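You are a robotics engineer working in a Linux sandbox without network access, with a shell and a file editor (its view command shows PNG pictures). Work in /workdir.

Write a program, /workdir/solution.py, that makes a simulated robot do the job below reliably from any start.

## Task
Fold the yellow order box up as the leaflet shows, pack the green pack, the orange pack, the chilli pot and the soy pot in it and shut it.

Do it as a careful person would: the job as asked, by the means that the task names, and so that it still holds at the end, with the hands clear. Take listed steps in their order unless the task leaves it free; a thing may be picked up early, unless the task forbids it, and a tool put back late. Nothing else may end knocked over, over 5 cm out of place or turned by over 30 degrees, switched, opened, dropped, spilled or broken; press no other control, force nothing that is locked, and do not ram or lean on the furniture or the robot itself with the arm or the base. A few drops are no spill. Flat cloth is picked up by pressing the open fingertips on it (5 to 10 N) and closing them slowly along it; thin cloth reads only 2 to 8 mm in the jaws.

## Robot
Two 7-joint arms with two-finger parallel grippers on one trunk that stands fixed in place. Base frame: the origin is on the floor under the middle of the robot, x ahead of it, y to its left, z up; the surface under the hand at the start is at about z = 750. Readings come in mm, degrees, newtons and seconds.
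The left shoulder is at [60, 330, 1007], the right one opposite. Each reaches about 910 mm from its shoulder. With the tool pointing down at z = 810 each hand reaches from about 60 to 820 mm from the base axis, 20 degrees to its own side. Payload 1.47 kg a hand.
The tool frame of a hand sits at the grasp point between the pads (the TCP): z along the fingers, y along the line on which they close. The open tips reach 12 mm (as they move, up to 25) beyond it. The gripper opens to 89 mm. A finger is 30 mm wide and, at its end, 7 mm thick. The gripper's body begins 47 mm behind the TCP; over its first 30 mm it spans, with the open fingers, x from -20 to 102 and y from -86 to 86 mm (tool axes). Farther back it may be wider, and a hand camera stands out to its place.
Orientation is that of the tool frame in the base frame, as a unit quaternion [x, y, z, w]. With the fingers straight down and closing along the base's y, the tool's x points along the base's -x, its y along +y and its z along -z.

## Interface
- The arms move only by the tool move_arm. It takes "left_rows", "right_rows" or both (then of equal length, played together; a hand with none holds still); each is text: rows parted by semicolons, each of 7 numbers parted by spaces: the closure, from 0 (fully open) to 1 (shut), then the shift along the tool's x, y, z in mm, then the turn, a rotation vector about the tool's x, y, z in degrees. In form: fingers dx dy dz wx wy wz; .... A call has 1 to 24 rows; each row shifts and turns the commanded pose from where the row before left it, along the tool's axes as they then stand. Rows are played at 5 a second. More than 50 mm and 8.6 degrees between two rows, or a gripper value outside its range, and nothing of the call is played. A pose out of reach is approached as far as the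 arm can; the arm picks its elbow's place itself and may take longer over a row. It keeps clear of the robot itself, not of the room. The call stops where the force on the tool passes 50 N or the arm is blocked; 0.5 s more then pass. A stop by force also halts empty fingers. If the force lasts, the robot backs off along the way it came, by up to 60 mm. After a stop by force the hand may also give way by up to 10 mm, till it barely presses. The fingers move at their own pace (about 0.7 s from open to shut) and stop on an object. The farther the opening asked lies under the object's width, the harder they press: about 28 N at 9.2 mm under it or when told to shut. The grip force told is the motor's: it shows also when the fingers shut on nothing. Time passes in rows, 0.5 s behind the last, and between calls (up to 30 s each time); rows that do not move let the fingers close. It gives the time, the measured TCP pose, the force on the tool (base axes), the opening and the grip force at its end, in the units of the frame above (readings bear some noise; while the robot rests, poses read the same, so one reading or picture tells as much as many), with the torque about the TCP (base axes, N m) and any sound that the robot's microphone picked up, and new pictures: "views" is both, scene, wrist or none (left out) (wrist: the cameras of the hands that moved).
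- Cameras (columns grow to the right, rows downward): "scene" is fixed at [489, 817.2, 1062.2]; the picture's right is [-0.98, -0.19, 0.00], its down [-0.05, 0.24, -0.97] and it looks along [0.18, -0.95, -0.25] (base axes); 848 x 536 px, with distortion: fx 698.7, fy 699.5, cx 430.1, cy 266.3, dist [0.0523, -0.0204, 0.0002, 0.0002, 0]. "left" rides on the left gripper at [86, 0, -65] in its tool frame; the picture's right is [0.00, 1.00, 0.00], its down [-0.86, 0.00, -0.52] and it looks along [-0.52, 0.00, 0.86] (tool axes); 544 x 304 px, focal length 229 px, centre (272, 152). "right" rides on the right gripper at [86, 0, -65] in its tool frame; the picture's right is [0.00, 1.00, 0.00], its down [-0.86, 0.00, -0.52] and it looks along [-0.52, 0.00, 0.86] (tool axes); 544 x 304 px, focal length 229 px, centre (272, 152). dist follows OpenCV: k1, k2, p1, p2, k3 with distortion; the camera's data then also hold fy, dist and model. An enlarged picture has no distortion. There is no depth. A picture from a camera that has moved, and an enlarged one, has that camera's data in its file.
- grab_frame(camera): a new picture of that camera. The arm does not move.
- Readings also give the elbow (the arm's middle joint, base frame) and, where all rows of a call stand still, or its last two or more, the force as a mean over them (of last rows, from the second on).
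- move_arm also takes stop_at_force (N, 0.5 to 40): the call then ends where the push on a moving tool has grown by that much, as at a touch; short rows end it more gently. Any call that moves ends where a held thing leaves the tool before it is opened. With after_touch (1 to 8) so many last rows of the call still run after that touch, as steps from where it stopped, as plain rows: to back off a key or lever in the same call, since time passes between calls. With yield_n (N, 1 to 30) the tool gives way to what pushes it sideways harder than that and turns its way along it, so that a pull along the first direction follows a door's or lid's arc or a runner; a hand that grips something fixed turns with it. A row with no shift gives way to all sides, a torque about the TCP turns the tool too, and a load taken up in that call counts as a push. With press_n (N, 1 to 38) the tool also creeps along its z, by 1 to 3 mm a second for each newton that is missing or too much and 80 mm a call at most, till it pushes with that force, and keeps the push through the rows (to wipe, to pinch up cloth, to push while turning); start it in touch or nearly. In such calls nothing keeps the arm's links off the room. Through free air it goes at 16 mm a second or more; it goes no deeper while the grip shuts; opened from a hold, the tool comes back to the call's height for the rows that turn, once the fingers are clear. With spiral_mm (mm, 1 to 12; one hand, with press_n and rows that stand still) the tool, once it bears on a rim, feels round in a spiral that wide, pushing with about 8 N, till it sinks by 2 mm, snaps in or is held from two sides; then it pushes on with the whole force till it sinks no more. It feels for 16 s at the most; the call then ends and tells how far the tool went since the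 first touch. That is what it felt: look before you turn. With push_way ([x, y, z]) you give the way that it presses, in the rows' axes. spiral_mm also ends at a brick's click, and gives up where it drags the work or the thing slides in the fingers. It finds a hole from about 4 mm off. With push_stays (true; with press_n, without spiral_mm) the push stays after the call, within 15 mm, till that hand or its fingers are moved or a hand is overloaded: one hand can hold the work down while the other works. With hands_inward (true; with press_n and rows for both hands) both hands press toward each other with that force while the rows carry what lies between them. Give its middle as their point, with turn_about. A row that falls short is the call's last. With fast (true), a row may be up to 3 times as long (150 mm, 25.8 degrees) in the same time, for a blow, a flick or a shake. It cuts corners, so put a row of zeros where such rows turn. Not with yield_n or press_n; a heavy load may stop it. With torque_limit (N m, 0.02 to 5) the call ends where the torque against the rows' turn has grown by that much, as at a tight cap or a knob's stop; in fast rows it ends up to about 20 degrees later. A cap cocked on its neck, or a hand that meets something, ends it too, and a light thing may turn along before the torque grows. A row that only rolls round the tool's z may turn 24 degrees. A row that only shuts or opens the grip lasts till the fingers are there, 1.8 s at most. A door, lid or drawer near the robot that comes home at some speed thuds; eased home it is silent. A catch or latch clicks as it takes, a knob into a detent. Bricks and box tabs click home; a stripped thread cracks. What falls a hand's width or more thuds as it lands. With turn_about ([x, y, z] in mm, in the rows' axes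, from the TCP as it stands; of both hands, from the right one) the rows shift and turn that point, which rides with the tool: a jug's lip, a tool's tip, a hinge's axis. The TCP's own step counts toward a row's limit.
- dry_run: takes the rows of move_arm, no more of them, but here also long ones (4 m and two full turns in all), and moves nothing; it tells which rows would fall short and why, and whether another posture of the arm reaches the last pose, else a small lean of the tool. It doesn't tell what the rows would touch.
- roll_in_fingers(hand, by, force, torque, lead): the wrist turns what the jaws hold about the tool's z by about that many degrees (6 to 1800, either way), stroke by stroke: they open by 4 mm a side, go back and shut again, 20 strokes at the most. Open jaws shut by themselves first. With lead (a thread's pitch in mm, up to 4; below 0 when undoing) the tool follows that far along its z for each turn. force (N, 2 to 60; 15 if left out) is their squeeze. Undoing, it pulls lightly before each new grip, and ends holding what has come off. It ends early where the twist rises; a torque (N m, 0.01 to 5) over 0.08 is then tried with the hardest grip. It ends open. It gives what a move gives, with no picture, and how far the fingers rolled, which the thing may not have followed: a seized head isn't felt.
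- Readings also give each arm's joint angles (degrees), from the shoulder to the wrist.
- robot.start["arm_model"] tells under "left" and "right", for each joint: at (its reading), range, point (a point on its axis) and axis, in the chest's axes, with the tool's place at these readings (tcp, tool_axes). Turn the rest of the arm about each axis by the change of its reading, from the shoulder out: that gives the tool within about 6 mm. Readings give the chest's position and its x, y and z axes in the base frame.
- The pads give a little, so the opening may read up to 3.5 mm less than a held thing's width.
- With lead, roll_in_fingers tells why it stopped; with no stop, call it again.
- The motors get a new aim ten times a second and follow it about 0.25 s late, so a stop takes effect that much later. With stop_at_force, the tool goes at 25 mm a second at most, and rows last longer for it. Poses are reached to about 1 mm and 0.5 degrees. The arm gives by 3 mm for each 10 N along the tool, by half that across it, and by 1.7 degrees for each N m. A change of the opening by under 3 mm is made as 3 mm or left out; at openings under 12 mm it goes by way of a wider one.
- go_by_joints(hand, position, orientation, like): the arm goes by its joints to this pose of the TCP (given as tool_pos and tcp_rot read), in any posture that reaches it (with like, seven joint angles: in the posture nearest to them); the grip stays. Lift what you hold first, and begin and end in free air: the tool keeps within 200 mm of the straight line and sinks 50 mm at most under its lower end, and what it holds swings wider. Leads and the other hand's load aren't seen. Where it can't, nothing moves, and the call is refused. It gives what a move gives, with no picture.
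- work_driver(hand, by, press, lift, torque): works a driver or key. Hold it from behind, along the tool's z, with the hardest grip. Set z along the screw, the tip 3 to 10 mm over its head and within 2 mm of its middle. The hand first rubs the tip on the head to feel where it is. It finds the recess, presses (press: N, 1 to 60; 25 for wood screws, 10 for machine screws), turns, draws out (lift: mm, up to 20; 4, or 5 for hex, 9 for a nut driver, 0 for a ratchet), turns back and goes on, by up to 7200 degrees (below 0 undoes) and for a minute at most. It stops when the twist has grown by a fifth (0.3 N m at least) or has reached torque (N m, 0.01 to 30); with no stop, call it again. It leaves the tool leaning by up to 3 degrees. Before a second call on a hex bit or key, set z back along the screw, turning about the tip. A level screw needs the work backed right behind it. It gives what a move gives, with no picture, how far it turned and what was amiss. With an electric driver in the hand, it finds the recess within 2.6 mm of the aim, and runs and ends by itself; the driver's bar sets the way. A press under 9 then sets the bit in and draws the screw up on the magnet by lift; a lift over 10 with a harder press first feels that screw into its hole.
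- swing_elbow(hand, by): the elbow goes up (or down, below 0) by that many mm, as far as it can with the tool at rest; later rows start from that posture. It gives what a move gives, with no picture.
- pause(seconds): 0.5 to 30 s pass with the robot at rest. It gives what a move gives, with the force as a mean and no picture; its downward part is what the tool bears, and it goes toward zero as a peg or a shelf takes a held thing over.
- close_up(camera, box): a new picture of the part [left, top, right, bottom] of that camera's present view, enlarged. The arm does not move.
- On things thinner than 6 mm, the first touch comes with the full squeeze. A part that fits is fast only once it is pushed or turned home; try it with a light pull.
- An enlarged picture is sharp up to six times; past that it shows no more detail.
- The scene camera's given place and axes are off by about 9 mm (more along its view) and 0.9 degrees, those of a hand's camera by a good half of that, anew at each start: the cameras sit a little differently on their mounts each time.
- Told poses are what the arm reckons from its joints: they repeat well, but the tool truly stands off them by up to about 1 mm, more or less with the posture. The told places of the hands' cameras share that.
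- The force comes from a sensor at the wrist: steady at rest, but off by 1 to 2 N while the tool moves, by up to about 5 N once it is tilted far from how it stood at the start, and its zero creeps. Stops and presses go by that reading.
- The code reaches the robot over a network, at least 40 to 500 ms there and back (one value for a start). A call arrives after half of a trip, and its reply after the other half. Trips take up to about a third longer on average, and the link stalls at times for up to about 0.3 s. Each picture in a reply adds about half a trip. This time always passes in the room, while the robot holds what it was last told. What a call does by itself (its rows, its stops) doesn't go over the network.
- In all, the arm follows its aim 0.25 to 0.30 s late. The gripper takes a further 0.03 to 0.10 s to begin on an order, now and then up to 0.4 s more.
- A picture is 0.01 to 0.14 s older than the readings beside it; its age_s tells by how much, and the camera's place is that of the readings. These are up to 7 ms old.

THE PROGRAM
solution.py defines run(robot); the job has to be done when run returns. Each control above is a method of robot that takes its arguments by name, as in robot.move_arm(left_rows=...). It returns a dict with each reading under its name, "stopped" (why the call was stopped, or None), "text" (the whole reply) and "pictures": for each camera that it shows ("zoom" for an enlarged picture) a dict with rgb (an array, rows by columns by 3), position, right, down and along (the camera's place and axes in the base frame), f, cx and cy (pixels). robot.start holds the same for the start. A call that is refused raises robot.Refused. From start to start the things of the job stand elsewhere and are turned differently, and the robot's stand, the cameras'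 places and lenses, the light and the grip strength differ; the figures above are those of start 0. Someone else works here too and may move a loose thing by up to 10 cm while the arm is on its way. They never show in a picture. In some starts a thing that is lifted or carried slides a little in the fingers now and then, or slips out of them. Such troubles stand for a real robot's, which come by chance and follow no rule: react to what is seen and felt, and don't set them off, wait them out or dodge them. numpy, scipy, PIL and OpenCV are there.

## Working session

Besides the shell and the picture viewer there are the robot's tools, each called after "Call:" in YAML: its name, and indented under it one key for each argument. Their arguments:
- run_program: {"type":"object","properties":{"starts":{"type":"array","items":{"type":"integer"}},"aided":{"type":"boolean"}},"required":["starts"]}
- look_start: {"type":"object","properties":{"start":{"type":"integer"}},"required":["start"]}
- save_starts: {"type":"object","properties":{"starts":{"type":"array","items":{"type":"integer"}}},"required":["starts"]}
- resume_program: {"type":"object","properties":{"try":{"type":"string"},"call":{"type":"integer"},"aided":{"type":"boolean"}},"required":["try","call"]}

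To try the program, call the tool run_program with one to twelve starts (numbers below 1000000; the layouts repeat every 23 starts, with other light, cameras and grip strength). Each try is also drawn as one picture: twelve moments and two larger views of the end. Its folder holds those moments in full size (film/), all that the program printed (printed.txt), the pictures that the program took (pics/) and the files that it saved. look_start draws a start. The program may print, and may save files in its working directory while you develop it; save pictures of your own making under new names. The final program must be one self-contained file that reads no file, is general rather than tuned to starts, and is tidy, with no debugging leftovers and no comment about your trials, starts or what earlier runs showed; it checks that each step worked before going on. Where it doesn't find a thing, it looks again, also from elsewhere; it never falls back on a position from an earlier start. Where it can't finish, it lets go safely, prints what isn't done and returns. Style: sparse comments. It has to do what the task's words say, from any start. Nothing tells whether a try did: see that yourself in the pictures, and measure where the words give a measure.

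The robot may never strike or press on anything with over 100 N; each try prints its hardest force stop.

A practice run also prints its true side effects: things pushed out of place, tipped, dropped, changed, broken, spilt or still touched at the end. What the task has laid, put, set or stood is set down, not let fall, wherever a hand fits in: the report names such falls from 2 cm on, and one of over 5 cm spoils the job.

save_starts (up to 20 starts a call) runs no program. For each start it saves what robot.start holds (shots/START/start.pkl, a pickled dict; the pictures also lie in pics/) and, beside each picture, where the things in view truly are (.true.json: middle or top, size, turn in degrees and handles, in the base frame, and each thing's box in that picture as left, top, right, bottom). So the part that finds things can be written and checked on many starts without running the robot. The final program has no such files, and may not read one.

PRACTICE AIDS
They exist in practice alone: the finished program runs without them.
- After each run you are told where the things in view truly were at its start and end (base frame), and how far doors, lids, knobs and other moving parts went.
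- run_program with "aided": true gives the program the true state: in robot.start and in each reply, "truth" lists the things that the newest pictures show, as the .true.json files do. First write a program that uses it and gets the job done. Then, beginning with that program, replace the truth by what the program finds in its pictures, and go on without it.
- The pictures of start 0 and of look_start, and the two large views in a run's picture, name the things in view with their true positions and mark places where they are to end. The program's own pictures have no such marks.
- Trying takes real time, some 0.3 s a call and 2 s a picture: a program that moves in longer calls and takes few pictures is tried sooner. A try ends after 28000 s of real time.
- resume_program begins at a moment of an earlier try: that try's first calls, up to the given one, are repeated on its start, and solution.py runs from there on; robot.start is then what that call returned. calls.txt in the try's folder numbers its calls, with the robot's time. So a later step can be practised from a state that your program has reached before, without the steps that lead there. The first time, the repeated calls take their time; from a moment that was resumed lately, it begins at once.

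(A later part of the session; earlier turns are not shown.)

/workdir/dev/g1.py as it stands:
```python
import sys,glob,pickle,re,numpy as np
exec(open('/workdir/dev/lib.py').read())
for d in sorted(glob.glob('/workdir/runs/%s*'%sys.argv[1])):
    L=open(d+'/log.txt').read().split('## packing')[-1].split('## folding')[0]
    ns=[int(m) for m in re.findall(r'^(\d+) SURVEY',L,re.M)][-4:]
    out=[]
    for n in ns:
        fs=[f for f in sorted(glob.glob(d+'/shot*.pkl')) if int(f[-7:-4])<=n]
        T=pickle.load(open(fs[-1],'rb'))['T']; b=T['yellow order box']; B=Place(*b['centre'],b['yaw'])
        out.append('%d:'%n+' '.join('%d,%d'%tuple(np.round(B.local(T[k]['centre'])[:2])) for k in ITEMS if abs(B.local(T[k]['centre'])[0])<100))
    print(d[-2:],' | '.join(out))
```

Call:
run_program:
  starts: [46,53,47,48,54,55,56,57]
  aided: true

```text
start 46: the program ran to its end; ended at 1263 s after 482 calls; force stops 0; side effects: none; picture: runs/052_start46/film.png
truly, at the start (base frame, mm): yellow order box middle [614.0, -117.0, 751.0], turned 16.0 degrees; green pack middle [527.0, 298.0, 764.0], turned -103.0 degrees; yellow order box inside top [613.0, -113.0, 752.0], turned 16.0 degrees; orange pack middle [521.0, -351.0, 764.0], turned -71.0 degrees; chilli pot middle [666.0, 297.0, 764.0], turned -119.0 degrees; soy pot middle [667.0, -305.0, 764.0], turned -76.0 degrees; yellow order box tuck flap middle [542.0, 129.0, 751.0], turned to -0.0 degrees (shut 90.0, open 0.0); yellow order box left lid wing middle [458.0, 20.0, 751.0], turned to 0.0 degrees (shut 90.0, open 0.0); yellow order box lid middle [566.0, 49.0, 751.0], turned to 0.0 degrees (shut 90.0, open 0.0); yellow order box left inner wall middle [434.0, -170.0, 751.0],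 turned to 0.0 degrees (shut 90.0, open 0.0); yellow order box left wall top middle [463.0, -161.0, 751.0], turned to 0.0 degrees (shut 90.0, open 0.0); yellow order box left outer wall middle [493.0, -153.0, 751.0], turned to -0.0 degrees (shut 90.0, open 0.0); yellow order box left front ear middle [522.0, -233.0, 751.0], turned to -0.0 degrees (shut 90.0, open 0.0); yellow order box back wall middle [590.0, -33.0, 751.0], turned to -0.0 degrees (shut 90.0, open 0.0); yellow order box right lid wing middle [672.0, 83.0, 751.0], turned to 0.0 degrees (shut 90.0, open 0.0); yellow order box left back ear middle [474.0, -69.0, 751.0], turned to 0.0 degrees (shut 90.0, open 0.0)
truly, at the end (base frame, mm): yellow order box right wall top middle [479.0, -111.0, 808.0], turned to 90.4 degrees (shut 90.0, open 0.0); yellow order box left wall top middle [482.0, 82.0, 808.0], turned to 91.1 degrees (shut 90.0, open 0.0); yellow order box right outer wall middle [479.0, -113.0, 780.0], turned to 89.6 degrees (shut 90.0, open 0.0); yellow order box right lid wing middle [479.0, -102.0, 785.0], turned to 96.8 degrees (shut 90.0, open 0.0); yellow order box left outer wall middle [482.0, 84.0, 780.0], turned to 89.5 degrees (shut 90.0, open 0.0); yellow order box right inner wall middle [479.0, -109.0, 780.0], turned to 89.7 degrees (shut 90.0, open 0.0); yellow order box left lid wing middle [481.0, 70.0, 785.0], turned to 103.2 degrees (shut 90.0, open 0.0); yellow order box left inner wall middle [482.0, 79.0, 780.0], turned to 88.4 degrees (shut 90.0, open 0.0); yellow order box lid middle [481.0, -15.0, 806.0], turned to 91.3 degrees (shut 90.0, open 0.0); yellow order box back wall middle [539.0, -16.0, 780.0], turned to 90.8 degrees (shut 90.0, open 0.0); yellow order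 box front wall middle [422.0, -14.0, 779.0], turned to 89.3 degrees (shut 90.0, open 0.0); yellow order box tuck flap middle [424.0, -14.0, 778.0], turned to 88.2 degrees (shut 90.0, open 0.0)
truly, parts that move: yellow order box tuck flap turns from 90 (shut) to 0 (open) degrees: -0 at the start, -1.2 to 139.4 on the way, 88.2 at the end; yellow order box left lid wing turns from 90 (shut) to 0 (open) degrees: 0 at the start, 0 to 172 on the way, 103.2 at the end; yellow order box lid turns from 90 (shut) to 0 (open) degrees: 0 at the start, -3.9 to 91.3 on the way, 91.3 at the end; yellow order box left inner wall turns from 90 (shut) to 0 (open) degrees: 0 at the start, 0 to 101.4 on the way, 88.4 at the end; yellow order box left wall top turns from 90 (shut) to 0 (open) degrees: 0 at the start, 0 to 103.5 on the way, 91.1 at the end; yellow order box left outer wall turns from 90 (shut) to 0 (open) degrees: -0 at the start, -0 to 90.4 on the way, 89.5 at the end; yellow order box left front ear turns from 90 (shut) to 0 (open) degrees: -0 at the start, -0 to 159.5 on the way, 89.5 at the end; yellow order box back wall turns from 90 (shut) to 0 (open) degrees: -0 at the start, -0 to 163.5 on the way, 90.8 at the end
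The box is folded, packed and shut.

start 53: the program ran to its end; ended at 1112 s after 472 calls; force stops 0; side effects: none; picture: runs/052_start53/film.png
truly, at the start (base frame, mm): yellow order box middle [404.0, 35.0, 751.0], turned -91.0 degrees; green pack middle [376.0, 365.0, 764.0], turned -74.0 degrees; yellow order box inside top [408.0, 35.0, 752.0], turned -91.0 degrees; orange pack middle [400.0, -249.0, 764.0], turned -84.0 degrees; chilli pot middle [490.0, 389.0, 764.0], turned -97.0 degrees; soy pot middle [499.0, -221.0, 764.0], turned -116.0 degrees; yellow order box right back ear middle [487.0, -88.0, 751.0], turned to 0.0 degrees (shut 90.0, open 0.0); yellow order box right outer wall middle [402.0, -92.0, 751.0], turned to -0.0 degrees (shut 90.0, open 0.0); yellow order box right wall top middle [401.0, -123.0, 751.0], turned to 0.0 degrees (shut 90.0, open 0.0); yellow order box right inner wall middle [401.0, -153.0, 751.0], turned to 0.0 degrees (shut 90.0, open 0.0); yellow order box right lid wing middle [577.0, -80.0, 751.0], turned to 0.0 degrees (shut 90.0, open 0.0); yellow order box right front ear middle [316.0, -86.0, 751.0], turned to -0.0 degrees (shut 90.0, open 0.0); yellow order box back wall middle [491.0, 33.0, 751.0], turned to -0.0 degrees (shut 90.0, open 0.0); yellow order box lid middle [577.0, 32.0, 751.0], turned to -0.0 degrees (shut 90.0, open 0.0); yellow order box front wall middle [317.0, 36.0, 751.0], turned to 0.0 degrees (shut 90.0, open 0.0); yellow order box left inner wall middle [407.0, 223.0, 751.0], turned to 0.0 degrees (shut 90.0, open 0.0)
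truly, at the end (base frame, mm): yellow order box right wall top middle [479.0, -35.0, 808.0], turned to 86.0 degrees (shut 90.0, open 0.0); yellow order box left wall top middle [472.0, 158.0, 808.0], turned to 88.0 degrees (shut 90.0, open 0.0); yellow order box right outer wall middle [480.0, -37.0, 780.0], turned to 89.5 degrees (shut 90.0, open 0.0); yellow order box right lid wing middle [478.0, -26.0, 785.0], turned to 96.1 degrees (shut 90.0, open 0.0); yellow order box left outer wall middle [472.0, 160.0, 780.0], turned to 89.5 degrees (shut 90.0, open 0.0); yellow order box right inner wall middle [479.0, -32.0, 780.0], turned to 93.3 degrees (shut 90.0, open 0.0); yellow order box left lid wing middle [472.0, 146.0, 785.0], turned to 103.2 degrees (shut 90.0, open 0.0); yellow order box left inner wall middle [472.0, 155.0, 780.0], turned to 91.6 degrees (shut 90.0, open 0.0); yellow order box lid middle [476.0, 61.0, 806.0], turned to 91.1 degrees (shut 90.0, open 0.0); yellow order box back wall middle [534.0, 63.0, 780.0], turned to 91.0 degrees (shut 90.0, open 0.0); yellow order box front wall middle [417.0, 59.0, 779.0], turned to 89.3 degrees (shut 90.0, open 0.0); box leaflet middle [858.0, 101.0, 883.0], turned -105.0 degrees
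truly, parts that move: yellow order box right back ear turns from 90 (shut) to 0 (open) degrees: 0 at the start, -51.9 to 145.9 on the way, 89.5 at the end; yellow order box right outer wall turns from 90 (shut) to 0 (open) degrees: -0 at the start, -0.1 to 90.5 on the way, 89.5 at the end; yellow order box right wall top turns from 90 (shut) to 0 (open) degrees: 0 at the start, -0.3 to 88.3 on the way, 86 at the end; yellow order box right inner wall turns from 90 (shut) to 0 (open) degrees: 0 at the start, -0.1 to 120.1 on the way, 93.3 at the end; yellow order box right lid wing turns from 90 (shut) to 0 (open) degrees: 0 at the start, 0 to 172 on the way, 96.1 at the end; yellow order box right front ear turns from 90 (shut) to 0 (open) degrees: -0 at the start, -0.1 to 159.4 on the way, 89.5 at the end; yellow order box back wall turns from 90 (shut) to 0 (open) degrees: -0 at the start, -0 to 160.5 on the way, 91 at the end; yellow order box lid turns from 90 (shut) to 0 (open) degrees: -0 at the start, -1.2 to 91.1 on the way, 91.1 at the end
The box is folded, packed and shut.

start 47: the program ran to its end; ended at 1136 s after 462 calls; force stops 0; side effects: none; picture: runs/052_start47/film.png
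truly, at the start (base frame, mm): yellow order box middle [465.0, -111.0, 751.0], turned -67.0 degrees; green pack middle [431.0, 215.0, 764.0], turned -92.0 degrees; yellow order box inside top [469.0, -109.0, 752.0], turned -67.0 degrees; orange pack middle [448.0, -406.0, 764.0], turned -82.0 degrees; chilli pot middle [585.0, 243.0, 764.0], turned -112.0 degrees; soy pot middle [564.0, -361.0, 764.0], turned -86.0 degrees; yellow order box left back ear middle [496.0, 35.0, 751.0], turned to 0.0 degrees (shut 90.0, open 0.0); yellow order box left inner wall middle [391.0, 62.0, 751.0], turned to 0.0 degrees (shut 90.0, open 0.0); yellow order box left wall top middle [403.0, 34.0, 751.0], turned to 0.0 degrees (shut 90.0, open 0.0); yellow order box left outer wall middle [415.0, 6.0, 751.0], turned to -0.0 degrees (shut 90.0, open 0.0); yellow order box left lid wing middle [582.0, 60.0, 751.0], turned to 0.0 degrees (shut 90.0, open 0.0); yellow order box right front ear middle [434.0, -256.0, 751.0], turned to -0.0 degrees (shut 90.0, open 0.0); yellow order box left front ear middle [339.0, -32.0, 751.0], turned to -0.0 degrees (shut 90.0, open 0.0); yellow order box front wall middle [385.0, -145.0, 751.0], turned to 0.0 degrees (shut 90.0, open 0.0); yellow order box back wall middle [545.0, -77.0, 751.0], turned to -0.0 degrees (shut 90.0, open 0.0); yellow order box right outer wall middle [515.0, -228.0, 751.0], turned to -0.0 degrees (shut 90.0, open 0.0)
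truly, at the end (base frame, mm): yellow order box left wall top middle [481.0, 83.0, 808.0], turned to 95.3 degrees (shut 90.0, open 0.0); yellow order box right wall top middle [483.0, -110.0, 808.0], turned to 87.2 degrees (shut 90.0, open 0.0); yellow order box left outer wall middle [481.0, 85.0, 780.0], turned to 89.6 degrees (shut 90.0, open 0.0); yellow order box left lid wing middle [480.0, 71.0, 785.0], turned to 103.2 degrees (shut 90.0, open 0.0); yellow order box right outer wall middle [483.0, -112.0, 780.0], turned to 89.5 degrees (shut 90.0, open 0.0); yellow order box right lid wing middle [482.0, -101.0, 785.0], turned to 96.0 degrees (shut 90.0, open 0.0); yellow order box left inner wall middle [481.0, 80.0, 780.0], turned to 84.4 degrees (shut 90.0, open 0.0); yellow order box right inner wall middle [483.0, -107.0, 780.0], turned to 92.1 degrees (shut 90.0, open 0.0); yellow order box lid middle [482.0, -14.0, 806.0], turned to 90.9 degrees (shut 90.0, open 0.0); yellow order box back wall middle [540.0, -13.0, 780.0], turned to 91.1 degrees (shut 90.0, open 0.0); yellow order box front wall middle [423.0, -14.0, 779.0], turned to 89.3 degrees (shut 90.0, open 0.0); box leaflet middle [885.0, -77.0, 883.0], turned -95.0 degrees
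truly, parts that move: yellow order box left back ear turns from 90 (shut) to 0 (open) degrees: 0 at the start, -48.2 to 149.9 on the way, 89.5 at the end; yellow order box left inner wall turns from 90 (shut) to 0 (open) degrees: 0 at the start, 0 to 103.3 on the way, 84.4 at the end; yellow order box left wall top turns from 90 (shut) to 0 (open) degrees: 0 at the start, 0 to 103.1 on the way, 95.3 at the end; yellow order box left outer wall turns from 90 (shut) to 0 (open) degrees: -0 at the start, -0 to 90.4 on the way, 89.6 at the end; yellow order box left lid wing turns from 90 (shut) to 0 (open) degrees: 0 at the start, 0 to 172 on the way, 103.2 at the end; yellow order box right front ear turns from 90 (shut) to 0 (open) degrees: -0 at the start, -0.1 to 160.5 on the way, 89.5 at the end; yellow order box left front ear turns from 90 (shut) to 0 (open) degrees: -0 at the start, -0.1 to 159.9 on the way, 89.5 at the end; yellow order box front wall turns from 90 (shut) to 0 (open) degrees: 0 at the start, 0 to 136.8 on the way, 89.3 at the end
The box is folded, packed and shut.

start 48: the program ran to its end; ended at 1102 s after 443 calls; force stops 0; side effects: none; picture: runs/052_start48/film.png
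truly, at the start (base frame, mm): yellow order box middle [578.0, 7.0, 751.0], turned -72.0 degrees; green pack middle [574.0, 370.0, 764.0], turned -93.0 degrees; yellow order box inside top [581.0, 9.0, 752.0], turned -72.0 degrees; orange pack middle [572.0, -253.0, 764.0], turned -82.0 degrees; chilli pot middle [687.0, 326.0, 764.0], turned -64.0 degrees; soy pot middle [707.0, -308.0, 764.0], turned -113.0 degrees; yellow order box right front ear middle [535.0, -135.0, 751.0], turned to -0.0 degrees (shut 90.0, open 0.0); yellow order box left inner wall middle [518.0, 186.0, 751.0], turned to 0.0 degrees (shut 90.0, open 0.0); yellow order box front wall middle [495.0, -20.0, 751.0], turned to 0.0 degrees (shut 90.0, open 0.0); yellow order box left front ear middle [458.0, 96.0, 751.0], turned to -0.0 degrees (shut 90.0, open 0.0); yellow order box left wall top middle [528.0, 157.0, 751.0], turned to 0.0 degrees (shut 90.0, open 0.0); yellow order box left outer wall middle [538.0, 128.0, 751.0], turned to -0.0 degrees (shut 90.0, open 0.0); yellow order box right outer wall middle [617.0, -113.0, 751.0], turned to -0.0 degrees (shut 90.0, open 0.0); yellow order box right wall top middle [627.0, -142.0, 751.0], turned to 0.0 degrees (shut 90.0, open 0.0); yellow order box right inner wall middle [637.0, -171.0, 751.0], turned to 0.0 degrees (shut 90.0, open 0.0); yellow order box left back ear middle [620.0, 150.0, 751.0], turned to 0.0 degrees (shut 90.0, open 0.0)
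truly, at the end (base frame, mm): yellow order box left wall top middle [537.0, 134.0, 808.0], turned to 94.3 degrees (shut 90.0, open 0.0); yellow order box right wall top middle [534.0, -58.0, 808.0], turned to 87.6 degrees (shut 90.0, open 0.0); yellow order box left outer wall middle [537.0, 137.0, 780.0], turned to 89.6 degrees (shut 90.0, open 0.0); yellow order box left lid wing middle [536.0, 123.0, 785.0], turned to 103.2 degrees (shut 90.0, open 0.0); yellow order box right outer wall middle [534.0, -60.0, 780.0], turned to 89.5 degrees (shut 90.0, open 0.0); yellow order box left inner wall middle [537.0, 132.0, 780.0], turned to 85.8 degrees (shut 90.0, open 0.0); yellow order box right lid wing middle [533.0, -48.0, 785.0], turned to 101.4 degrees (shut 90.0, open 0.0); yellow order box right inner wall middle [534.0, -55.0, 780.0], turned to 91.7 degrees (shut 90.0, open 0.0); yellow order box lid middle [536.0, 38.0, 806.0], turned to 90.9 degrees (shut 90.0, open 0.0); yellow order box back wall middle [594.0, 37.0, 780.0], turned to 91.1 degrees (shut 90.0, open 0.0); yellow order box front wall middle [477.0, 39.0, 779.0], turned to 89.3 degrees (shut 90.0, open 0.0)
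truly, parts that move: yellow order box right front ear turns from 90 (shut) to 0 (open) degrees: -0 at the start, -0 to 158.7 on the way, 89.5 at the end; yellow order box left inner wall turns from 90 (shut) to 0 (open) degrees: 0 at the start, 0 to 103.5 on the way, 85.8 at the end; yellow order box front wall turns from 90 (shut) to 0 (open) degrees: 0 at the start, 0 to 134.6 on the way, 89.3 at the end; yellow order box left front ear turns from 90 (shut) to 0 (open) degrees: -0 at the start, -0 to 158.8 on the way, 89.5 at the end; yellow order box left wall top turns from 90 (shut) to 0 (open) degrees: 0 at the start, 0 to 103.3 on the way, 94.3 at the end; yellow order box left outer wall turns from 90 (shut) to 0 (open) degrees: -0 at the start, -0.1 to 90.4 on the way, 89.6 at the end; yellow order box right outer wall turns from 90 (shut) to 0 (open) degrees: -0 at the start, -0.1 to 90.4 on the way, 89.5 at the end; yellow order box right wall top turns from 90 (shut) to 0 (open) degrees: 0 at the start, -0.2 to 88.9 on the way, 87.6 at the end
The box is folded, packed and shut.

start 54: the program ran to its end; ended at 781 s after 328 calls; force stops 1, the hardest at 67 N; side effects: none; picture: runs/052_start54/film.png
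truly, at the start (base frame, mm): yellow order box middle [388.0, 69.0, 751.0], turned -88.0 degrees; green pack middle [367.0, 392.0, 764.0], turned -78.0 degrees; yellow order box inside top [392.0, 69.0, 752.0], turned -88.0 degrees; orange pack middle [420.0, -227.0, 764.0], turned -80.0 degrees; chilli pot middle [528.0, 388.0, 764.0], turned -76.0 degrees; soy pot middle [509.0, -259.0, 764.0], turned -109.0 degrees; yellow order box right inner wall middle [396.0, -119.0, 751.0], turned to 0.0 degrees (shut 90.0, open 0.0); yellow order box right wall top middle [394.0, -89.0, 751.0], turned to 0.0 degrees (shut 90.0, open 0.0); yellow order box right outer wall middle [393.0, -58.0, 751.0], turned to -0.0 degrees (shut 90.0, open 0.0); yellow order box right back ear middle [478.0, -49.0, 751.0], turned to 0.0 degrees (shut 90.0, open 0.0); yellow order box right front ear middle [307.0, -56.0, 751.0], turned to -0.0 degrees (shut 90.0, open 0.0); yellow order box right lid wing middle [567.0, -35.0, 751.0], turned to 0.0 degrees (shut 90.0, open 0.0); yellow order box left inner wall middle [380.0, 257.0, 751.0], turned to 0.0 degrees (shut 90.0, open 0.0); yellow order box left wall top middle [381.0, 226.0, 751.0], turned to 0.0 degrees (shut 90.0, open 0.0); yellow order box left outer wall middle [382.0, 196.0, 751.0], turned to -0.0 degrees (shut 90.0, open 0.0); yellow order box back wall middle [475.0, 72.0, 751.0], turned to -0.0 degrees (shut 90.0, open 0.0)
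truly, at the end (base frame, mm): yellow order box middle [490.0, 60.0, 751.0], turned -91.0 degrees; green pack middle [367.0, 428.0, 764.0], turned -78.0 degrees; yellow order box inside top [494.0, 60.0, 752.0], turned -91.0 degrees; orange pack middle [419.0, -304.0, 764.0], turned -80.0 degrees; chilli pot middle [529.0, 413.0, 764.0], turned -75.0 degrees; soy pot middle [510.0, -286.0, 764.0], turned -108.0 degrees; yellow order box right lid wing middle [550.0, -53.0, 867.0], turned to 0.1 degrees (shut 90.0, open 0.0); yellow order box left lid wing middle [555.0, 170.0, 867.0], turned to 0.0 degrees (shut 90.0, open 0.0); yellow order box tuck flap middle [556.0, 58.0, 948.0], turned to 0.3 degrees (shut 90.0, open 0.0); yellow order box right wall top middle [487.0, -37.0, 808.0], turned to 95.3 degrees (shut 90.0, open 0.0); yellow order box lid middle [553.0, 58.0, 865.0], turned to 0.4 degrees (shut 90.0, open 0.0); yellow order box left back ear middle [529.0, 167.0, 779.0], turned to 61.2 degrees (shut 90.0, open 0.0); yellow order box right back ear middle [521.0, -37.0, 779.0], turned to 89.5 degrees (shut 90.0, open 0.0); yellow order box right outer wall middle [487.0, -39.0, 780.0], turned to 89.5 degrees (shut 90.0, open 0.0); yellow order box right inner wall middle [488.0, -34.0, 780.0], turned to 84.0 degrees (shut 90.0, open 0.0); yellow order box left inner wall middle [494.0, 248.0, 752.0], turned to 0.1 degrees (shut 90.0, open 0.0)
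truly, parts that move: yellow order box right inner wall turns from 90 (shut) to 0 (open) degrees: 0 at the start, -0.1 to 103 on the way, 84 at the end; yellow order box right wall top turns from 90 (shut) to 0 (open) degrees: 0 at the start, -0.3 to 96.3 on the way, 95.3 at the end; yellow order box right outer wall turns from 90 (shut) to 0 (open) degrees: -0 at the start, -0 to 90.4 on the way, 89.5 at the end; yellow order box right back ear turns from 90 (shut) to 0 (open) degrees: 0 at the start, -68.5 to 148.6 on the way, 89.5 at the end; yellow order box right front ear turns from 90 (shut) to 0 (open) degrees: -0 at the start, -0.1 to 158.7 on the way, 89.5 at the end; yellow order box right lid wing turns from 90 (shut) to 0 (open) degrees: 0 at the start, 0 to 0.1 on the way, 0.1 at the end; yellow order box left inner wall turns from 90 (shut) to 0 (open) degrees: 0 at the start, 0 to 0.8 on the way, 0.1 at the end; yellow order box left wall top turns from 90 (shut) to 0 (open) degrees: 0 at the start, 0 to 1 on the way, 0.2 at the end
No click was heard from the left wall; a look will tell whether it stays up.
Stopped: a side wall does not stay up. Not done: rolling the side walls in; packing; folding the lid's flaps; shutting the lid; .

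start 55: the program ran to its end; ended at 1312 s after 499 calls; force stops 0; side effects: none; picture: runs/052_start55/film.png
truly, at the start (base frame, mm): yellow order box middle [375.0, -196.0, 751.0], turned -118.0 degrees; green pack middle [404.0, 162.0, 764.0], turned -102.0 degrees; yellow order box inside top [379.0, -198.0, 752.0], turned -118.0 degrees; orange pack middle [409.0, -417.0, 764.0], turned -61.0 degrees; chilli pot middle [517.0, 186.0, 764.0], turned -85.0 degrees; soy pot middle [545.0, -458.0, 764.0], turned -103.0 degrees; yellow order box left inner wall middle [464.0, -30.0, 751.0], turned to 0.0 degrees (shut 90.0, open 0.0); yellow order box left wall top middle [449.0, -57.0, 751.0], turned to 0.0 degrees (shut 90.0, open 0.0); yellow order box left outer wall middle [435.0, -84.0, 751.0], turned to -0.0 degrees (shut 90.0, open 0.0); yellow order box right lid wing middle [477.0, -376.0, 751.0], turned to 0.0 degrees (shut 90.0, open 0.0); yellow order box left front ear middle [357.0, -48.0, 751.0], turned to -0.0 degrees (shut 90.0, open 0.0); yellow order box right back ear middle [393.0, -343.0, 751.0], turned to 0.0 degrees (shut 90.0, open 0.0); yellow order box left back ear middle [508.0, -129.0, 751.0], turned to 0.0 degrees (shut 90.0, open 0.0); yellow order box lid middle [528.0, -277.0, 751.0], turned to 0.0 degrees (shut 90.0, open 0.0); yellow order box tuck flap middle [601.0, -316.0, 751.0], turned to -0.0 degrees (shut 90.0, open 0.0); yellow order box back wall middle [452.0, -237.0, 751.0], turned to -0.0 degrees (shut 90.0, open 0.0)
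truly, at the end (base frame, mm): yellow order box right wall top middle [481.0, -121.0, 808.0], turned to 94.5 degrees (shut 90.0, open 0.0); yellow order box left wall top middle [483.0, 72.0, 808.0], turned to 95.4 degrees (shut 90.0, open 0.0); yellow order box right outer wall middle [481.0, -123.0, 780.0], turned to 89.6 degrees (shut 90.0, open 0.0); yellow order box right lid wing middle [480.0, -110.0, 785.0], turned to 101.8 degrees (shut 90.0, open 0.0); yellow order box left outer wall middle [483.0, 74.0, 780.0], turned to 89.6 degrees (shut 90.0, open 0.0); yellow order box right inner wall middle [481.0, -118.0, 780.0], turned to 85.2 degrees (shut 90.0, open 0.0); yellow order box left lid wing middle [482.0, 61.0, 785.0], turned to 103.2 degrees (shut 90.0, open 0.0); yellow order box left inner wall middle [483.0, 69.0, 780.0], turned to 84.0 degrees (shut 90.0, open 0.0); yellow order box lid middle [482.0, -24.0, 806.0], turned to 90.8 degrees (shut 90.0, open 0.0); yellow order box back wall middle [540.0, -25.0, 780.0], turned to 91.2 degrees (shut 90.0, open 0.0); yellow order box front wall middle [423.0, -24.0, 779.0], turned to 89.2 degrees (shut 90.0, open 0.0); box leaflet middle [810.0, -126.0, 883.0], turned -91.0 degrees
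truly, parts that move: yellow order box left inner wall turns from 90 (shut) to 0 (open) degrees: 0 at the start, 0 to 102.4 on the way, 84 at the end; yellow order box left wall top turns from 90 (shut) to 0 (open) degrees: 0 at the start, 0 to 103.2 on the way, 95.4 at the end; yellow order box left outer wall turns from 90 (shut) to 0 (open) degrees: -0 at the start, -0 to 90.4 on the way, 89.6 at the end; yellow order box right lid wing turns from 90 (shut) to 0 (open) degrees: 0 at the start, 0 to 172 on the way, 101.8 at the end; yellow order box left front ear turns from 90 (shut) to 0 (open) degrees: -0 at the start, -0 to 158.3 on the way, 89.5 at the end; yellow order box right back ear turns from 90 (shut) to 0 (open) degrees: 0 at the start, -72.2 to 150.5 on the way, 89.5 at the end; yellow order box left back ear turns from 90 (shut) to 0 (open) degrees: 0 at the start, -72.2 to 148 on the way, 89.5 at the end; yellow order box lid turns from 90 (shut) to 0 (open) degrees: 0 at the start, -4.8 to 90.8 on the way, 90.8 at the end
The box is folded, packed and shut.

start 56: the program ran to its end; ended at 1316 s after 496 calls; force stops 0; side effects: none; picture: runs/052_start56/film.png
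truly, at the start (base frame, mm): yellow order box middle [545.0, -35.0, 751.0], turned -52.0 degrees; green pack middle [527.0, 304.0, 764.0], turned -87.0 degrees; yellow order box inside top [548.0, -33.0, 752.0], turned -52.0 degrees; orange pack middle [540.0, -308.0, 764.0], turned -81.0 degrees; chilli pot middle [665.0, 292.0, 764.0], turned -94.0 degrees; soy pot middle [690.0, -356.0, 764.0], turned -83.0 degrees; yellow order box left inner wall middle [430.0, 113.0, 751.0], turned to 0.0 degrees (shut 90.0, open 0.0); yellow order box left wall top middle [448.0, 89.0, 751.0], turned to 0.0 degrees (shut 90.0, open 0.0); yellow order box front wall middle [477.0, -88.0, 751.0], turned to 0.0 degrees (shut 90.0, open 0.0); yellow order box left outer wall middle [467.0, 65.0, 751.0], turned to -0.0 degrees (shut 90.0, open 0.0); yellow order box left back ear middle [538.0, 113.0, 751.0], turned to 0.0 degrees (shut 90.0, open 0.0); yellow order box right front ear middle [552.0, -184.0, 751.0], turned to -0.0 degrees (shut 90.0, open 0.0); yellow order box left front ear middle [403.0, 9.0, 751.0], turned to -0.0 degrees (shut 90.0, open 0.0); yellow order box left lid wing middle [615.0, 160.0, 751.0], turned to 0.0 degrees (shut 90.0, open 0.0); yellow order box right outer wall middle [623.0, -136.0, 751.0], turned to -0.0 degrees (shut 90.0, open 0.0); yellow order box right wall top middle [642.0, -160.0, 751.0], turned to 0.0 degrees (shut 90.0, open 0.0)
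truly, at the end (base frame, mm): yellow order box middle [576.0, -9.0, 751.0], turned -87.0 degrees; green pack middle [580.0, 40.0, 766.0], turned 92.0 degrees; orange pack middle [581.0, -54.0, 766.0], turned 94.0 degrees; chilli pot middle [605.0, -6.0, 766.0], turned 155.0 degrees; soy pot middle [560.0, -9.0, 766.0], turned 25.0 degrees; yellow order box left lid wing middle [568.0, 76.0, 825.0], turned to 103.1 degrees (shut 90.0, open 0.0); yellow order box right lid wing middle [578.0, -96.0, 825.0], turned to 96.6 degrees (shut 90.0, open 0.0); yellow order box left wall top middle [570.0, 87.0, 808.0], turned to 94.5 degrees (shut 90.0, open 0.0); yellow order box right wall top middle [581.0, -105.0, 808.0], turned to 94.4 degrees (shut 90.0, open 0.0); yellow order box left outer wall middle [570.0, 90.0, 780.0], turned to 89.6 degrees (shut 90.0, open 0.0); yellow order box right outer wall middle [582.0, -107.0, 780.0], turned to 89.6 degrees (shut 90.0, open 0.0); yellow order box right inner wall middle [581.0, -102.0, 780.0], turned to 84.8 degrees (shut 90.0, open 0.0); yellow order box tuck flap middle [519.0, -12.0, 859.0], turned to 70.7 degrees (shut 90.0, open 0.0); yellow order box lid middle [587.0, -8.0, 841.0], turned to 54.4 degrees (shut 90.0, open 0.0); yellow order box front wall middle [518.0, -12.0, 779.0], turned to 90.7 degrees (shut 90.0, open 0.0); yellow order box back wall middle [634.0, -6.0, 780.0], turned to 90.6 degrees (shut 90.0, open 0.0)
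truly, parts that move: yellow order box left inner wall turns from 90 (shut) to 0 (open) degrees: 0 at the start, 0 to 102.5 on the way, 84.8 at the end; yellow order box left wall top turns from 90 (shut) to 0 (open) degrees: 0 at the start, 0 to 103.3 on the way, 94.5 at the end; yellow order box front wall turns from 90 (shut) to 0 (open) degrees: 0 at the start, 0 to 134.3 on the way, 90.7 at the end; yellow order box left outer wall turns from 90 (shut) to 0 (open) degrees: -0 at the start, -0 to 90.4 on the way, 89.6 at the end; yellow order box left back ear turns from 90 (shut) to 0 (open) degrees: 0 at the start, -57.9 to 153.9 on the way, 89.5 at the end; yellow order box right front ear turns from 90 (shut) to 0 (open) degrees: -0 at the start, -0 to 159.5 on the way, 89.5 at the end; yellow order box left front ear turns from 90 (shut) to 0 (open) degrees: -0 at the start, -0 to 159.3 on the way, 89.5 at the end; yellow order box left lid wing turns from 90 (shut) to 0 (open) degrees: 0 at the start, 0 to 172 on the way, 103.1 at the end
Stopped: the lid does not stay shut. Not done: shutting the lid; .

start 57: the program ran to its end; ended at 1214 s after 513 calls; force stops 0; side effects: none; picture: runs/052_start57/film.png
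truly, at the start (base frame, mm): yellow order box middle [463.0, -54.0, 751.0], turned -98.0 degrees; green pack middle [458.0, 266.0, 764.0], turned -79.0 degrees; yellow order box inside top [467.0, -55.0, 752.0], turned -98.0 degrees; orange pack middle [462.0, -354.0, 764.0], turned -81.0 degrees; chilli pot middle [578.0, 300.0, 764.0], turned -102.0 degrees; soy pot middle [580.0, -314.0, 764.0], turned -89.0 degrees; yellow order box left inner wall middle [489.0, 132.0, 751.0], turned to 0.0 degrees (shut 90.0, open 0.0); yellow order box left wall top middle [485.0, 102.0, 751.0], turned to 0.0 degrees (shut 90.0, open 0.0); yellow order box right inner wall middle [437.0, -241.0, 751.0], turned to 0.0 degrees (shut 90.0, open 0.0); yellow order box left front ear middle [395.0, 78.0, 751.0], turned to -0.0 degrees (shut 90.0, open 0.0); yellow order box left outer wall middle [481.0, 71.0, 751.0], turned to -0.0 degrees (shut 90.0, open 0.0); yellow order box right wall top middle [441.0, -211.0, 751.0], turned to 0.0 degrees (shut 90.0, open 0.0); yellow order box right outer wall middle [446.0, -180.0, 751.0], turned to -0.0 degrees (shut 90.0, open 0.0); yellow order box right front ear middle [362.0, -163.0, 751.0], turned to -0.0 degrees (shut 90.0, open 0.0); yellow order box left back ear middle [565.0, 54.0, 751.0], turned to 0.0 degrees (shut 90.0, open 0.0); yellow order box right back ear middle [531.0, -187.0, 751.0], turned to 0.0 degrees (shut 90.0, open 0.0)
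truly, at the end (base frame, mm): yellow order box left wall top middle [482.0, 73.0, 808.0], turned to 90.5 degrees (shut 90.0, open 0.0); yellow order box right wall top middle [474.0, -120.0, 808.0], turned to 89.3 degrees (shut 90.0, open 0.0); yellow order box left outer wall middle [482.0, 75.0, 780.0], turned to 89.5 degrees (shut 90.0, open 0.0); yellow order box right outer wall middle [474.0, -122.0, 780.0], turned to 89.5 degrees (shut 90.0, open 0.0); yellow order box left lid wing middle [480.0, 62.0, 785.0], turned to 103.2 degrees (shut 90.0, open 0.0); yellow order box left inner wall middle [482.0, 70.0, 780.0], turned to 88.8 degrees (shut 90.0, open 0.0); yellow order box right lid wing middle [473.0, -109.0, 785.0], turned to 102.8 degrees (shut 90.0, open 0.0); yellow order box right inner wall middle [474.0, -117.0, 780.0], turned to 90.4 degrees (shut 90.0, open 0.0); yellow order box lid middle [478.0, -23.0, 806.0], turned to 90.9 degrees (shut 90.0, open 0.0); yellow order box back wall middle [536.0, -26.0, 780.0], turned to 91.1 degrees (shut 90.0, open 0.0); yellow order box front wall middle [419.0, -21.0, 779.0], turned to 89.3 degrees (shut 90.0, open 0.0)
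truly, parts that move: yellow order box left inner wall turns from 90 (shut) to 0 (open) degrees: 0 at the start, 0 to 89.6 on the way, 88.8 at the end; yellow order box left wall top turns from 90 (shut) to 0 (open) degrees: 0 at the start, 0 to 103.3 on the way, 90.5 at the end; yellow order box right inner wall turns from 90 (shut) to 0 (open) degrees: 0 at the start, 0 to 91.8 on the way, 90.4 at the end; yellow order box left front ear turns from 90 (shut) to 0 (open) degrees: -0 at the start, -0.1 to 159.5 on the way, 89.5 at the end; yellow order box left outer wall turns from 90 (shut) to 0 (open) degrees: -0 at the start, -0 to 90.4 on the way, 89.5 at the end; yellow order box right wall top turns from 90 (shut) to 0 (open) degrees: 0 at the start, -0.3 to 97.1 on the way, 89.3 at the end; yellow order box right outer wall turns from 90 (shut) to 0 (open) degrees: -0 at the start, -0 to 90.4 on the way, 89.5 at the end; yellow order box right front ear turns from 90 (shut) to 0 (open) degrees: -0 at the start, -0.1 to 158.5 on the way, 89.5 at the end
The green pack slipped out of the fingers.
The orange pack slipped out of the fingers.
The box is folded, packed and shut.
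```

```bash
cd /workdir; sed -n '/^## turning the ears/,$p' runs/052_start54/log.txt | grep -v 'left the tool' | sed 's/  */ /g; s/ z 1[0-9]* 1[0-9]*//' | cut -c1-210
```

```text
## turning the ears in
227 ear pushed: Rbe=-25 Lbe=149 back=82 | box [-2 1 1] 0 rF[ 2 -3 11] | J 12,109,27,-13 7,20,27,105 Ry -307 t 537
231 ear pushed: Lbe=78 Lfe=160 front=60 | box [-2 1 1] 0 rF[ 1 -2 11] | J 10,72,38,19 7,20,27,105 Ry -237 t 553
242 ear pushed: Rbe=148 Lfe=84 front=58 | box [-2 1 1] -1 lF[-1 -3 16] | J 20,19,22,100 21,108,17,-9 Ry -319 t 585
246 ear pushed: Rbe=78 Rfe=159 back=78 front=61 | box [-2 1 1] -1 lF[-1 -3 16] | J 20,19,22,100 22,70,31,27 Ry -316 t 601
258 SURVEY q 0.81 at [480. 62.] -87 front 60/59 back 77/78 Lfe 79/84 Rfe 76/83 Lbe 76/78 Rbe 76/78: Rfe=83 front=59 | box [-2 1 1] -0 | J 1,0,68,83 0,0,68,98 Ry -313 t 625
259 ears [84, 84, 78, 78]: | box [-2 1 1] -0 | J 1,0,68,83 0,0,68,98 Ry -308 t 625
## rolling the side walls in
267 gripped: back=92 front=57 | box [-1 0 1] -0 | J 4,141,30,-29 7,39,81,-15 Ry -336 t 648
272 under: back=89 front=44 | box [-3 -1 43] -0 tilt 16 | J 1,129,36,-16 11,63,47,-49 Ry -343 t 659
275 up: Rinner=5 Rtop=6 Router=86 Rbe=89 Rfe=87 front=57 | box [-2 1 1] 1 | J 5,142,30,-29 8,-34,20,59 Ry -331 t 665
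279 150: Rinner=66 Rtop=95 Router=90 Rfe=90 front=90 | box [-1 -1 1] -0 rF[-2 0 1] | J 2,74,36,46 4,-53,17,82 Ry -299 t 674
285 pressed 9: Rinner=103 Rtop=74 back=85 | box [-1 -1 1] -0 lF[2 1 0] rF[-1 -4 16] | J 2,75,35,45 -5,-107,20,136 Ry -257 t 682
SOUND 286 click, click
288 latched 2 after 1: Rinner=84 Rtop=95 | box [-1 -1 1] -0 | J 2,75,35,45 3,-53,17,81 Ry -258 t 690
297 under: back=87 | box [ 2 -1 1] -1 | J -17,62,57,-57 8,-37,23,66 Ry -284 t 712
STOP 298 stopped in row 8 (right hand): the force on the tool passed its limit 
NOTE 298 stopped in row 8 (right hand): the force on the tool passed its limit at 67 N (the readings are from after the stop); the commanded pose is now the measured one
300 up: | box [-1 4 1] -1 rF[-1 0 3] | J 4,-29,15,49 6,-46,19,75 Ry -284 t 717
303 150: Lfe=88 | box [-1 4 1] -1 rF[-2 0 3] | J 8,-64,11,86 6,-46,19,75 Ry -272 t 726
310 pressed 7: Lbe=68 | box [0 8 1] -3 lF[-3 -3 18] rF[-1 1 3] | J 7,-122,22,144 6,-46,19,75 Ry -272 t 735
317 latched 0 after 4: Lbe=61 Lfe=84 | box [0 8 1] -3 rF[-1 0 4] | J 7,-65,11,86 6,-46,19,75 Ry -272 t 755
327 SURVEY q 0.75 at [489. 62.] -91 Louter -1/0 Router 86/90: | box [2 1 1] 0 | J -7,1,70,58 -2,0,72,71 Ry -343 t 780
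FAILED Failed('a side wall does not stay up') 
328 end: | box [2 1 1] 0 | J -7,1,70,58 -2,0,72,71 Ry -282 t 780
```

```bash
cd /workdir && python3 dev/g1.py 052 | cut -d'|' -f3-; sed -n '/^## folding the lid/,$p' runs/052_start56/log.txt | sed 's/| J.*//; s/  */ /g' | cut -c1-130; grep -h 'tuck in\|lid 72' runs/05[12]*/log.txt | sed 's/| J.*//; s/  */ /g' | awk '/tuck in/{a=$0} /lid 72/{print a " >> " $0}' | sed 's/back=91//g' | cut -c1-150
```

```text
 408:-62,4 63,5 2,29 1,-19 | 432:-47,4 45,4 0,29 0,-19
 388:-61,7 62,4 0,31 1,-17 | 412:-46,6 46,4 0,31 1,-17
 369:-61,4 63,4 1,31 1,-18 | 393:-46,4 45,3 1,31 1,-18
 396:-62,3 63,4 -1,32 0,-20 | 422:-46,3 46,3 -1,31 0,-20
 258: | 327:
 425:-64,4 61,4 -1,30 -1,-20 | 449:-47,5 45,4 -1,30 -1,-20
 382:-61,4 63,4 1,29 0,-16 | 406:-45,4 45,3 -1,29 0,-16
 439:-62,4 64,6 0,28 1,-15 | 463:-47,4 47,6 0,28 1,-15
## folding the lid's flaps
415 wing pinched 6.7 27.3: Lwing=172 | box [1 2 0] -0 lF[ 1 -2 -1] rF[0 4 2] 
425 wing pinched 7.2 28.0: Rwing=172 tuck=71 | box [2 1 0] -0 lF[ 2 1 -2] 
437 SURVEY q 0.97 at [487. -17.] -88 lid 7/9 tuck 72/71: Rwing=97 Lwing=104 lid=9 | box [-1 -2 0] -0 
## shutting the lid
442 tuck in: lid=57 back=91 tuck=114 | box [0 3 0] -0 rF[-1 -2 3] 
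444 lid 72: lid=66 tuck=100 | box [0 3 0] -0 rF[ 3 -3 8] 
446 lid 89: lid=86 tuck=66 | box [-1 0 0] -1 rF[0 1 2] 
450 lid pressed: tuck=64 | box [-3 26 0] -0 
455 SURVEY q 0.76 at [512. -14.] -88 lid 52/53: lid=53 | box [-1 0 0] 0 
460 tuck in: lid=65 tuck=83 | box [-2 18 0] 1 
462 lid 72: lid=74 tuck=70 | box [-2 18 0] 1 
464 lid 89: lid=87 tuck=63 | box [-2 18 0] 1 rF[0 1 3] 
468 lid pressed: lid=82 tuck=74 | box [-2 32 0] 1 
476 SURVEY q 0.78 at [544. -12.] -87 lid 53/54: lid=54 tuck=71 | box [-1 0 0] -0 
481 tuck in: lid=65 tuck=82 | box [-1 19 0] 1 
483 lid 72: lid=74 tuck=70 | box [-1 19 0] 1 
485 lid 89: lid=87 tuck=63 | box [-1 18 0] -0 rF[0 1 3] 
489 lid pressed: lid=84 tuck=74 | box [-2 32 0] -0 
495 SURVEY q 0.78 at [576. -10.] -87 lid 53/54: lid=54 tuck=71 | box [-1 0 0] -0 
FAILED Failed('the lid does not stay shut') 
496 end: | box [-1 0 0] -0 
453 tuck in:  tuck=114 lid=58 | box [0 5 0] -0 rF[ 0 -2 2]  >> 455 lid 72: tuck=104 lid=68 | box [1 3 0] -0 rF[ 1 -2 5] 
471 tuck in: tuck=114 lid=59 | box [1 4 0] -1 rF[ 0 -1 1]  >> 473 lid 72: tuck=103 lid=68 | box [1 5 0] -1 rF[ 1 -1 4] 
491 tuck in: tuck=112 lid=60 | box [0 6 0] -0 rF[ 1 -1 1]  >> 493 lid 72: front=88 tuck=100 lid=63 | box [-1 7 0] -0 rF[ 4 0 14] 
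414 tuck in:  lid=56 tuck=114 | box [-1 1 0] 0 rF[ 0 -1 2]  >> 416 lid 72: lid=68 | box [-1 -1 0] 0 rF[2 1 2] 
432 tuck in: lid=60 tuck=111 | box [0 6 0] -0 rF[ 1 -1 0]  >> 434 lid 72: lid=68 tuck=103 | box [0 6 0] -0 rF[1 2 4] 
450 tuck in: lid=60 tuck=110 | box [-1 7 0] -0  >> 452 lid 72: front=88 lid=63 tuck=101 | box [-1 8 0] -0 rF[ 5 0 13] 
475 tuck in:  lid=57 tuck=114 | box [1 2 0] -0 rF[-1 -2 3]  >> 477 lid 72: lid=69 | box [1 0 0] -0 rF[0 0 2] 
477 tuck in: tuck=114 lid=58 front=90  | box [-1 3 0] 0 rF[-2 -1 2]  >> 479 lid 72: tuck=111 lid=70 | box [-2 1 0] 0 rF[0 0 2] 
434 tuck in:  lid=56 tuck=114 | box [0 2 0] 0 rF[-1 -1 3]  >> 436 lid 72: lid=68 tuck=112 | box [0 0 0] 0 rF[0 0 2] 
442 tuck in: lid=58 tuck=114  | box [0 2 0] 0 rF[0 0 2]  >> 444 lid 72: lid=69 | box [ 0 -1 0] 0 rF[0 1 2] 
437 tuck in:  lid=56 tuck=114 | box [1 1 0] -0 rF[ 0 -1 2]  >> 439 lid 72: lid=68 | box [ 0 -1 0] -0 rF[0 1 2] 
404 tuck in:  lid=58 tuck=114 | box [0 2 0] 1 lF[-1 -1 -2] rF[ 1 -1 2]  >> 406 lid 72: lid=70 tuck=108 | box [0 2 0] 1 lF[-1 -1 -2] 
451 tuck in:  tuck=114 lid=56 | box [1 0 0] -0 rF[-1 -1 4]  >> 453 lid 72: tuck=111 lid=69 | box [ 1 -1 0] -0 rF[1 1 2] 
472 tuck in:  lid=58 front=90 tuck=114 | box [0 3 0] -0 rF[ 0 -1 3]  >> 474 lid 72: lid=70 tuck=102 | box [0 3 0] -0 rF[0 0 2] 
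468 tuck in: tuck=114 lid=57  | box [0 3 1] -0 rF[0 0 2]  >> 470 lid 72: tuck=112 lid=69 | box [0 0 1] -0 rF[-1 2 2] 
448 tuck in:  tuck=114 lid=57 | box [1 2 0] -0 rF[ 0 -2 2]  >> 450 lid 72: lid=69 | box [ 0 -1 0] -1 rF[1 0 2] 
429 tuck in:  lid=56 tuck=114 | box [-1 2 0] -0 rF[1 0 1]  >> 431 lid 72: lid=68 tuck=112 | box [-2 -1 0] -0 rF[2 1 1] 
458 tuck in:  lid=55 tuck=114 | box [0 1 1] 0 rF[ 1 -1 3]  >> 460 lid 72: lid=69 | box [0 0 1] 0 rF[0 2 2] 
485 tuck in: lid=58 tuck=114  | box [1 3 0] 0 rF[ 0 -2 1]  >> 487 lid 72: lid=70 tuck=103 | box [1 3 0] 0 rF[-1 -1 2] 
442 tuck in: lid=57  tuck=114 | box [0 3 0] -0 rF[-1 -2 3]  >> 444 lid 72: lid=66 tuck=100 | box [0 3 0] -0 rF[ 3 -3 8] 
460 tuck in: lid=65 tuck=83 | box [-2 18 0] 1  >> 462 lid 72: lid=74 tuck=70 | box [-2 18 0] 1 
481 tuck in: lid=65 tuck=82 | box [-1 19 0] 1  >> 483 lid 72: lid=74 tuck=70 | box [-1 19 0] 1 
499 tuck in:  lid=56 tuck=114 | box [0 2 0] -1 rF[-2 -1 2]  >> 501 lid 72: lid=69 tuck=112 | box [ 1 -1 0] -1 
```

```bash
cd /workdir && sed -n '/^## rolling/,/^## pack/p' runs/052_start54/log.txt | grep 'left the tool' | cut -c1-80; for d in runs/05[12]*; do sed -n '/^## rolling/,/^## pack/p' $d/log.txt | awk '/left the tool/{printf "[%s r%s %s] ",$2,$6,$7} / gripped| under| up:| latched/{printf "%s%s ",$1,substr($2,1,1); if($2=="under:"){match($0,/box \[[^]]*\] -?[0-9]+( tilt [0-9]+)?/); n=split(substr($0,RSTART,RLENGTH),a," "); printf "(%s) ",a[n]}} END{print ""}'; done | cut -c1-170; sed -n '288,299p' runs/052_start54/calls.txt | cut -c1-200
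```

```text
STOP 294 stopped in row 6 (right hand): the held thing left the tool; the comma
277g 282u (16) 285u [291 r6 (right] 297l 305u (1) 308u [310 r9 (left] [314 r6 (left] 319l 
242g 248u (16) 251u [257 r6 (right] 269l 277u (0) 280u 289l 
225g 231u (16) 234u 247l 256u (1) 259u 271l 
292g 297u (16) 300u [306 r6 (right] 311l 319u (1) 322u [327 r6 (left] 334l 
281g 286u (16) 289u 299l 307u (1) 310u [315 r6 (left] 320l 
253g 258u (16) 261u [264 r9 (right] [268 r6 (right] 275l 283u (1) 286u 295l 
252g 257u (16) 260u 273l 281u (1) 284u [289 r6 (left] 294l 
258g 263u (16) 266u 278l 286u (1) 289u [294 r6 (left] 299l 
243g 249u (16) 252u [258 r6 (right] 266l 275u (1) 278u 290l 
217g 223u (16) 226u 239l 248u (1) 251u 260l 
254g 259u (16) 262u [268 r6 (right] 273l 281u (1) 284u 293l 
253g 258u (16) 261u 274l 282u (1) 285u [290 r6 (left] 298l 
264g 269u (18) 272u [275 r9 (right] [280 r6 (right] 286l 294u (-0) 297u 308l 
246g 252u (16) 255u [261 r6 (right] 268l 276u (-0) 279u 291l 
225g 231u (16) 234u 245l 254u (1) 257u 270l 
263g 268u (16) 271u 285l 293u (1) 296u [298 r9 (left] 306l 
267g 272u (16) 275u 288l [294 r6 (right] 297u (-1) 300u 317l 
287g 292u (16) 295u [298 r9 (right] 308l 316u (1) 319u 331l 
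237g 242u (16) 245u [251 r6 (right] 259l 267u (1) 270u 282l 
262g 267u (16) 270u 280l 288u (1) 291u [296 r6 (left] 301l 
288 690.8 s grab_frame
289 692.8 s move_arm
290 695.5 s move_arm
291 701.2 s move_arm
292 702.5 s move_arm
293 706.1 s move_arm
294 708.0 s move_arm
295 709.1 s move_arm
296 711.5 s move_arm
297 711.7 s grab_frame
298 714.1 s move_arm
299 717.4 s move_arm
```

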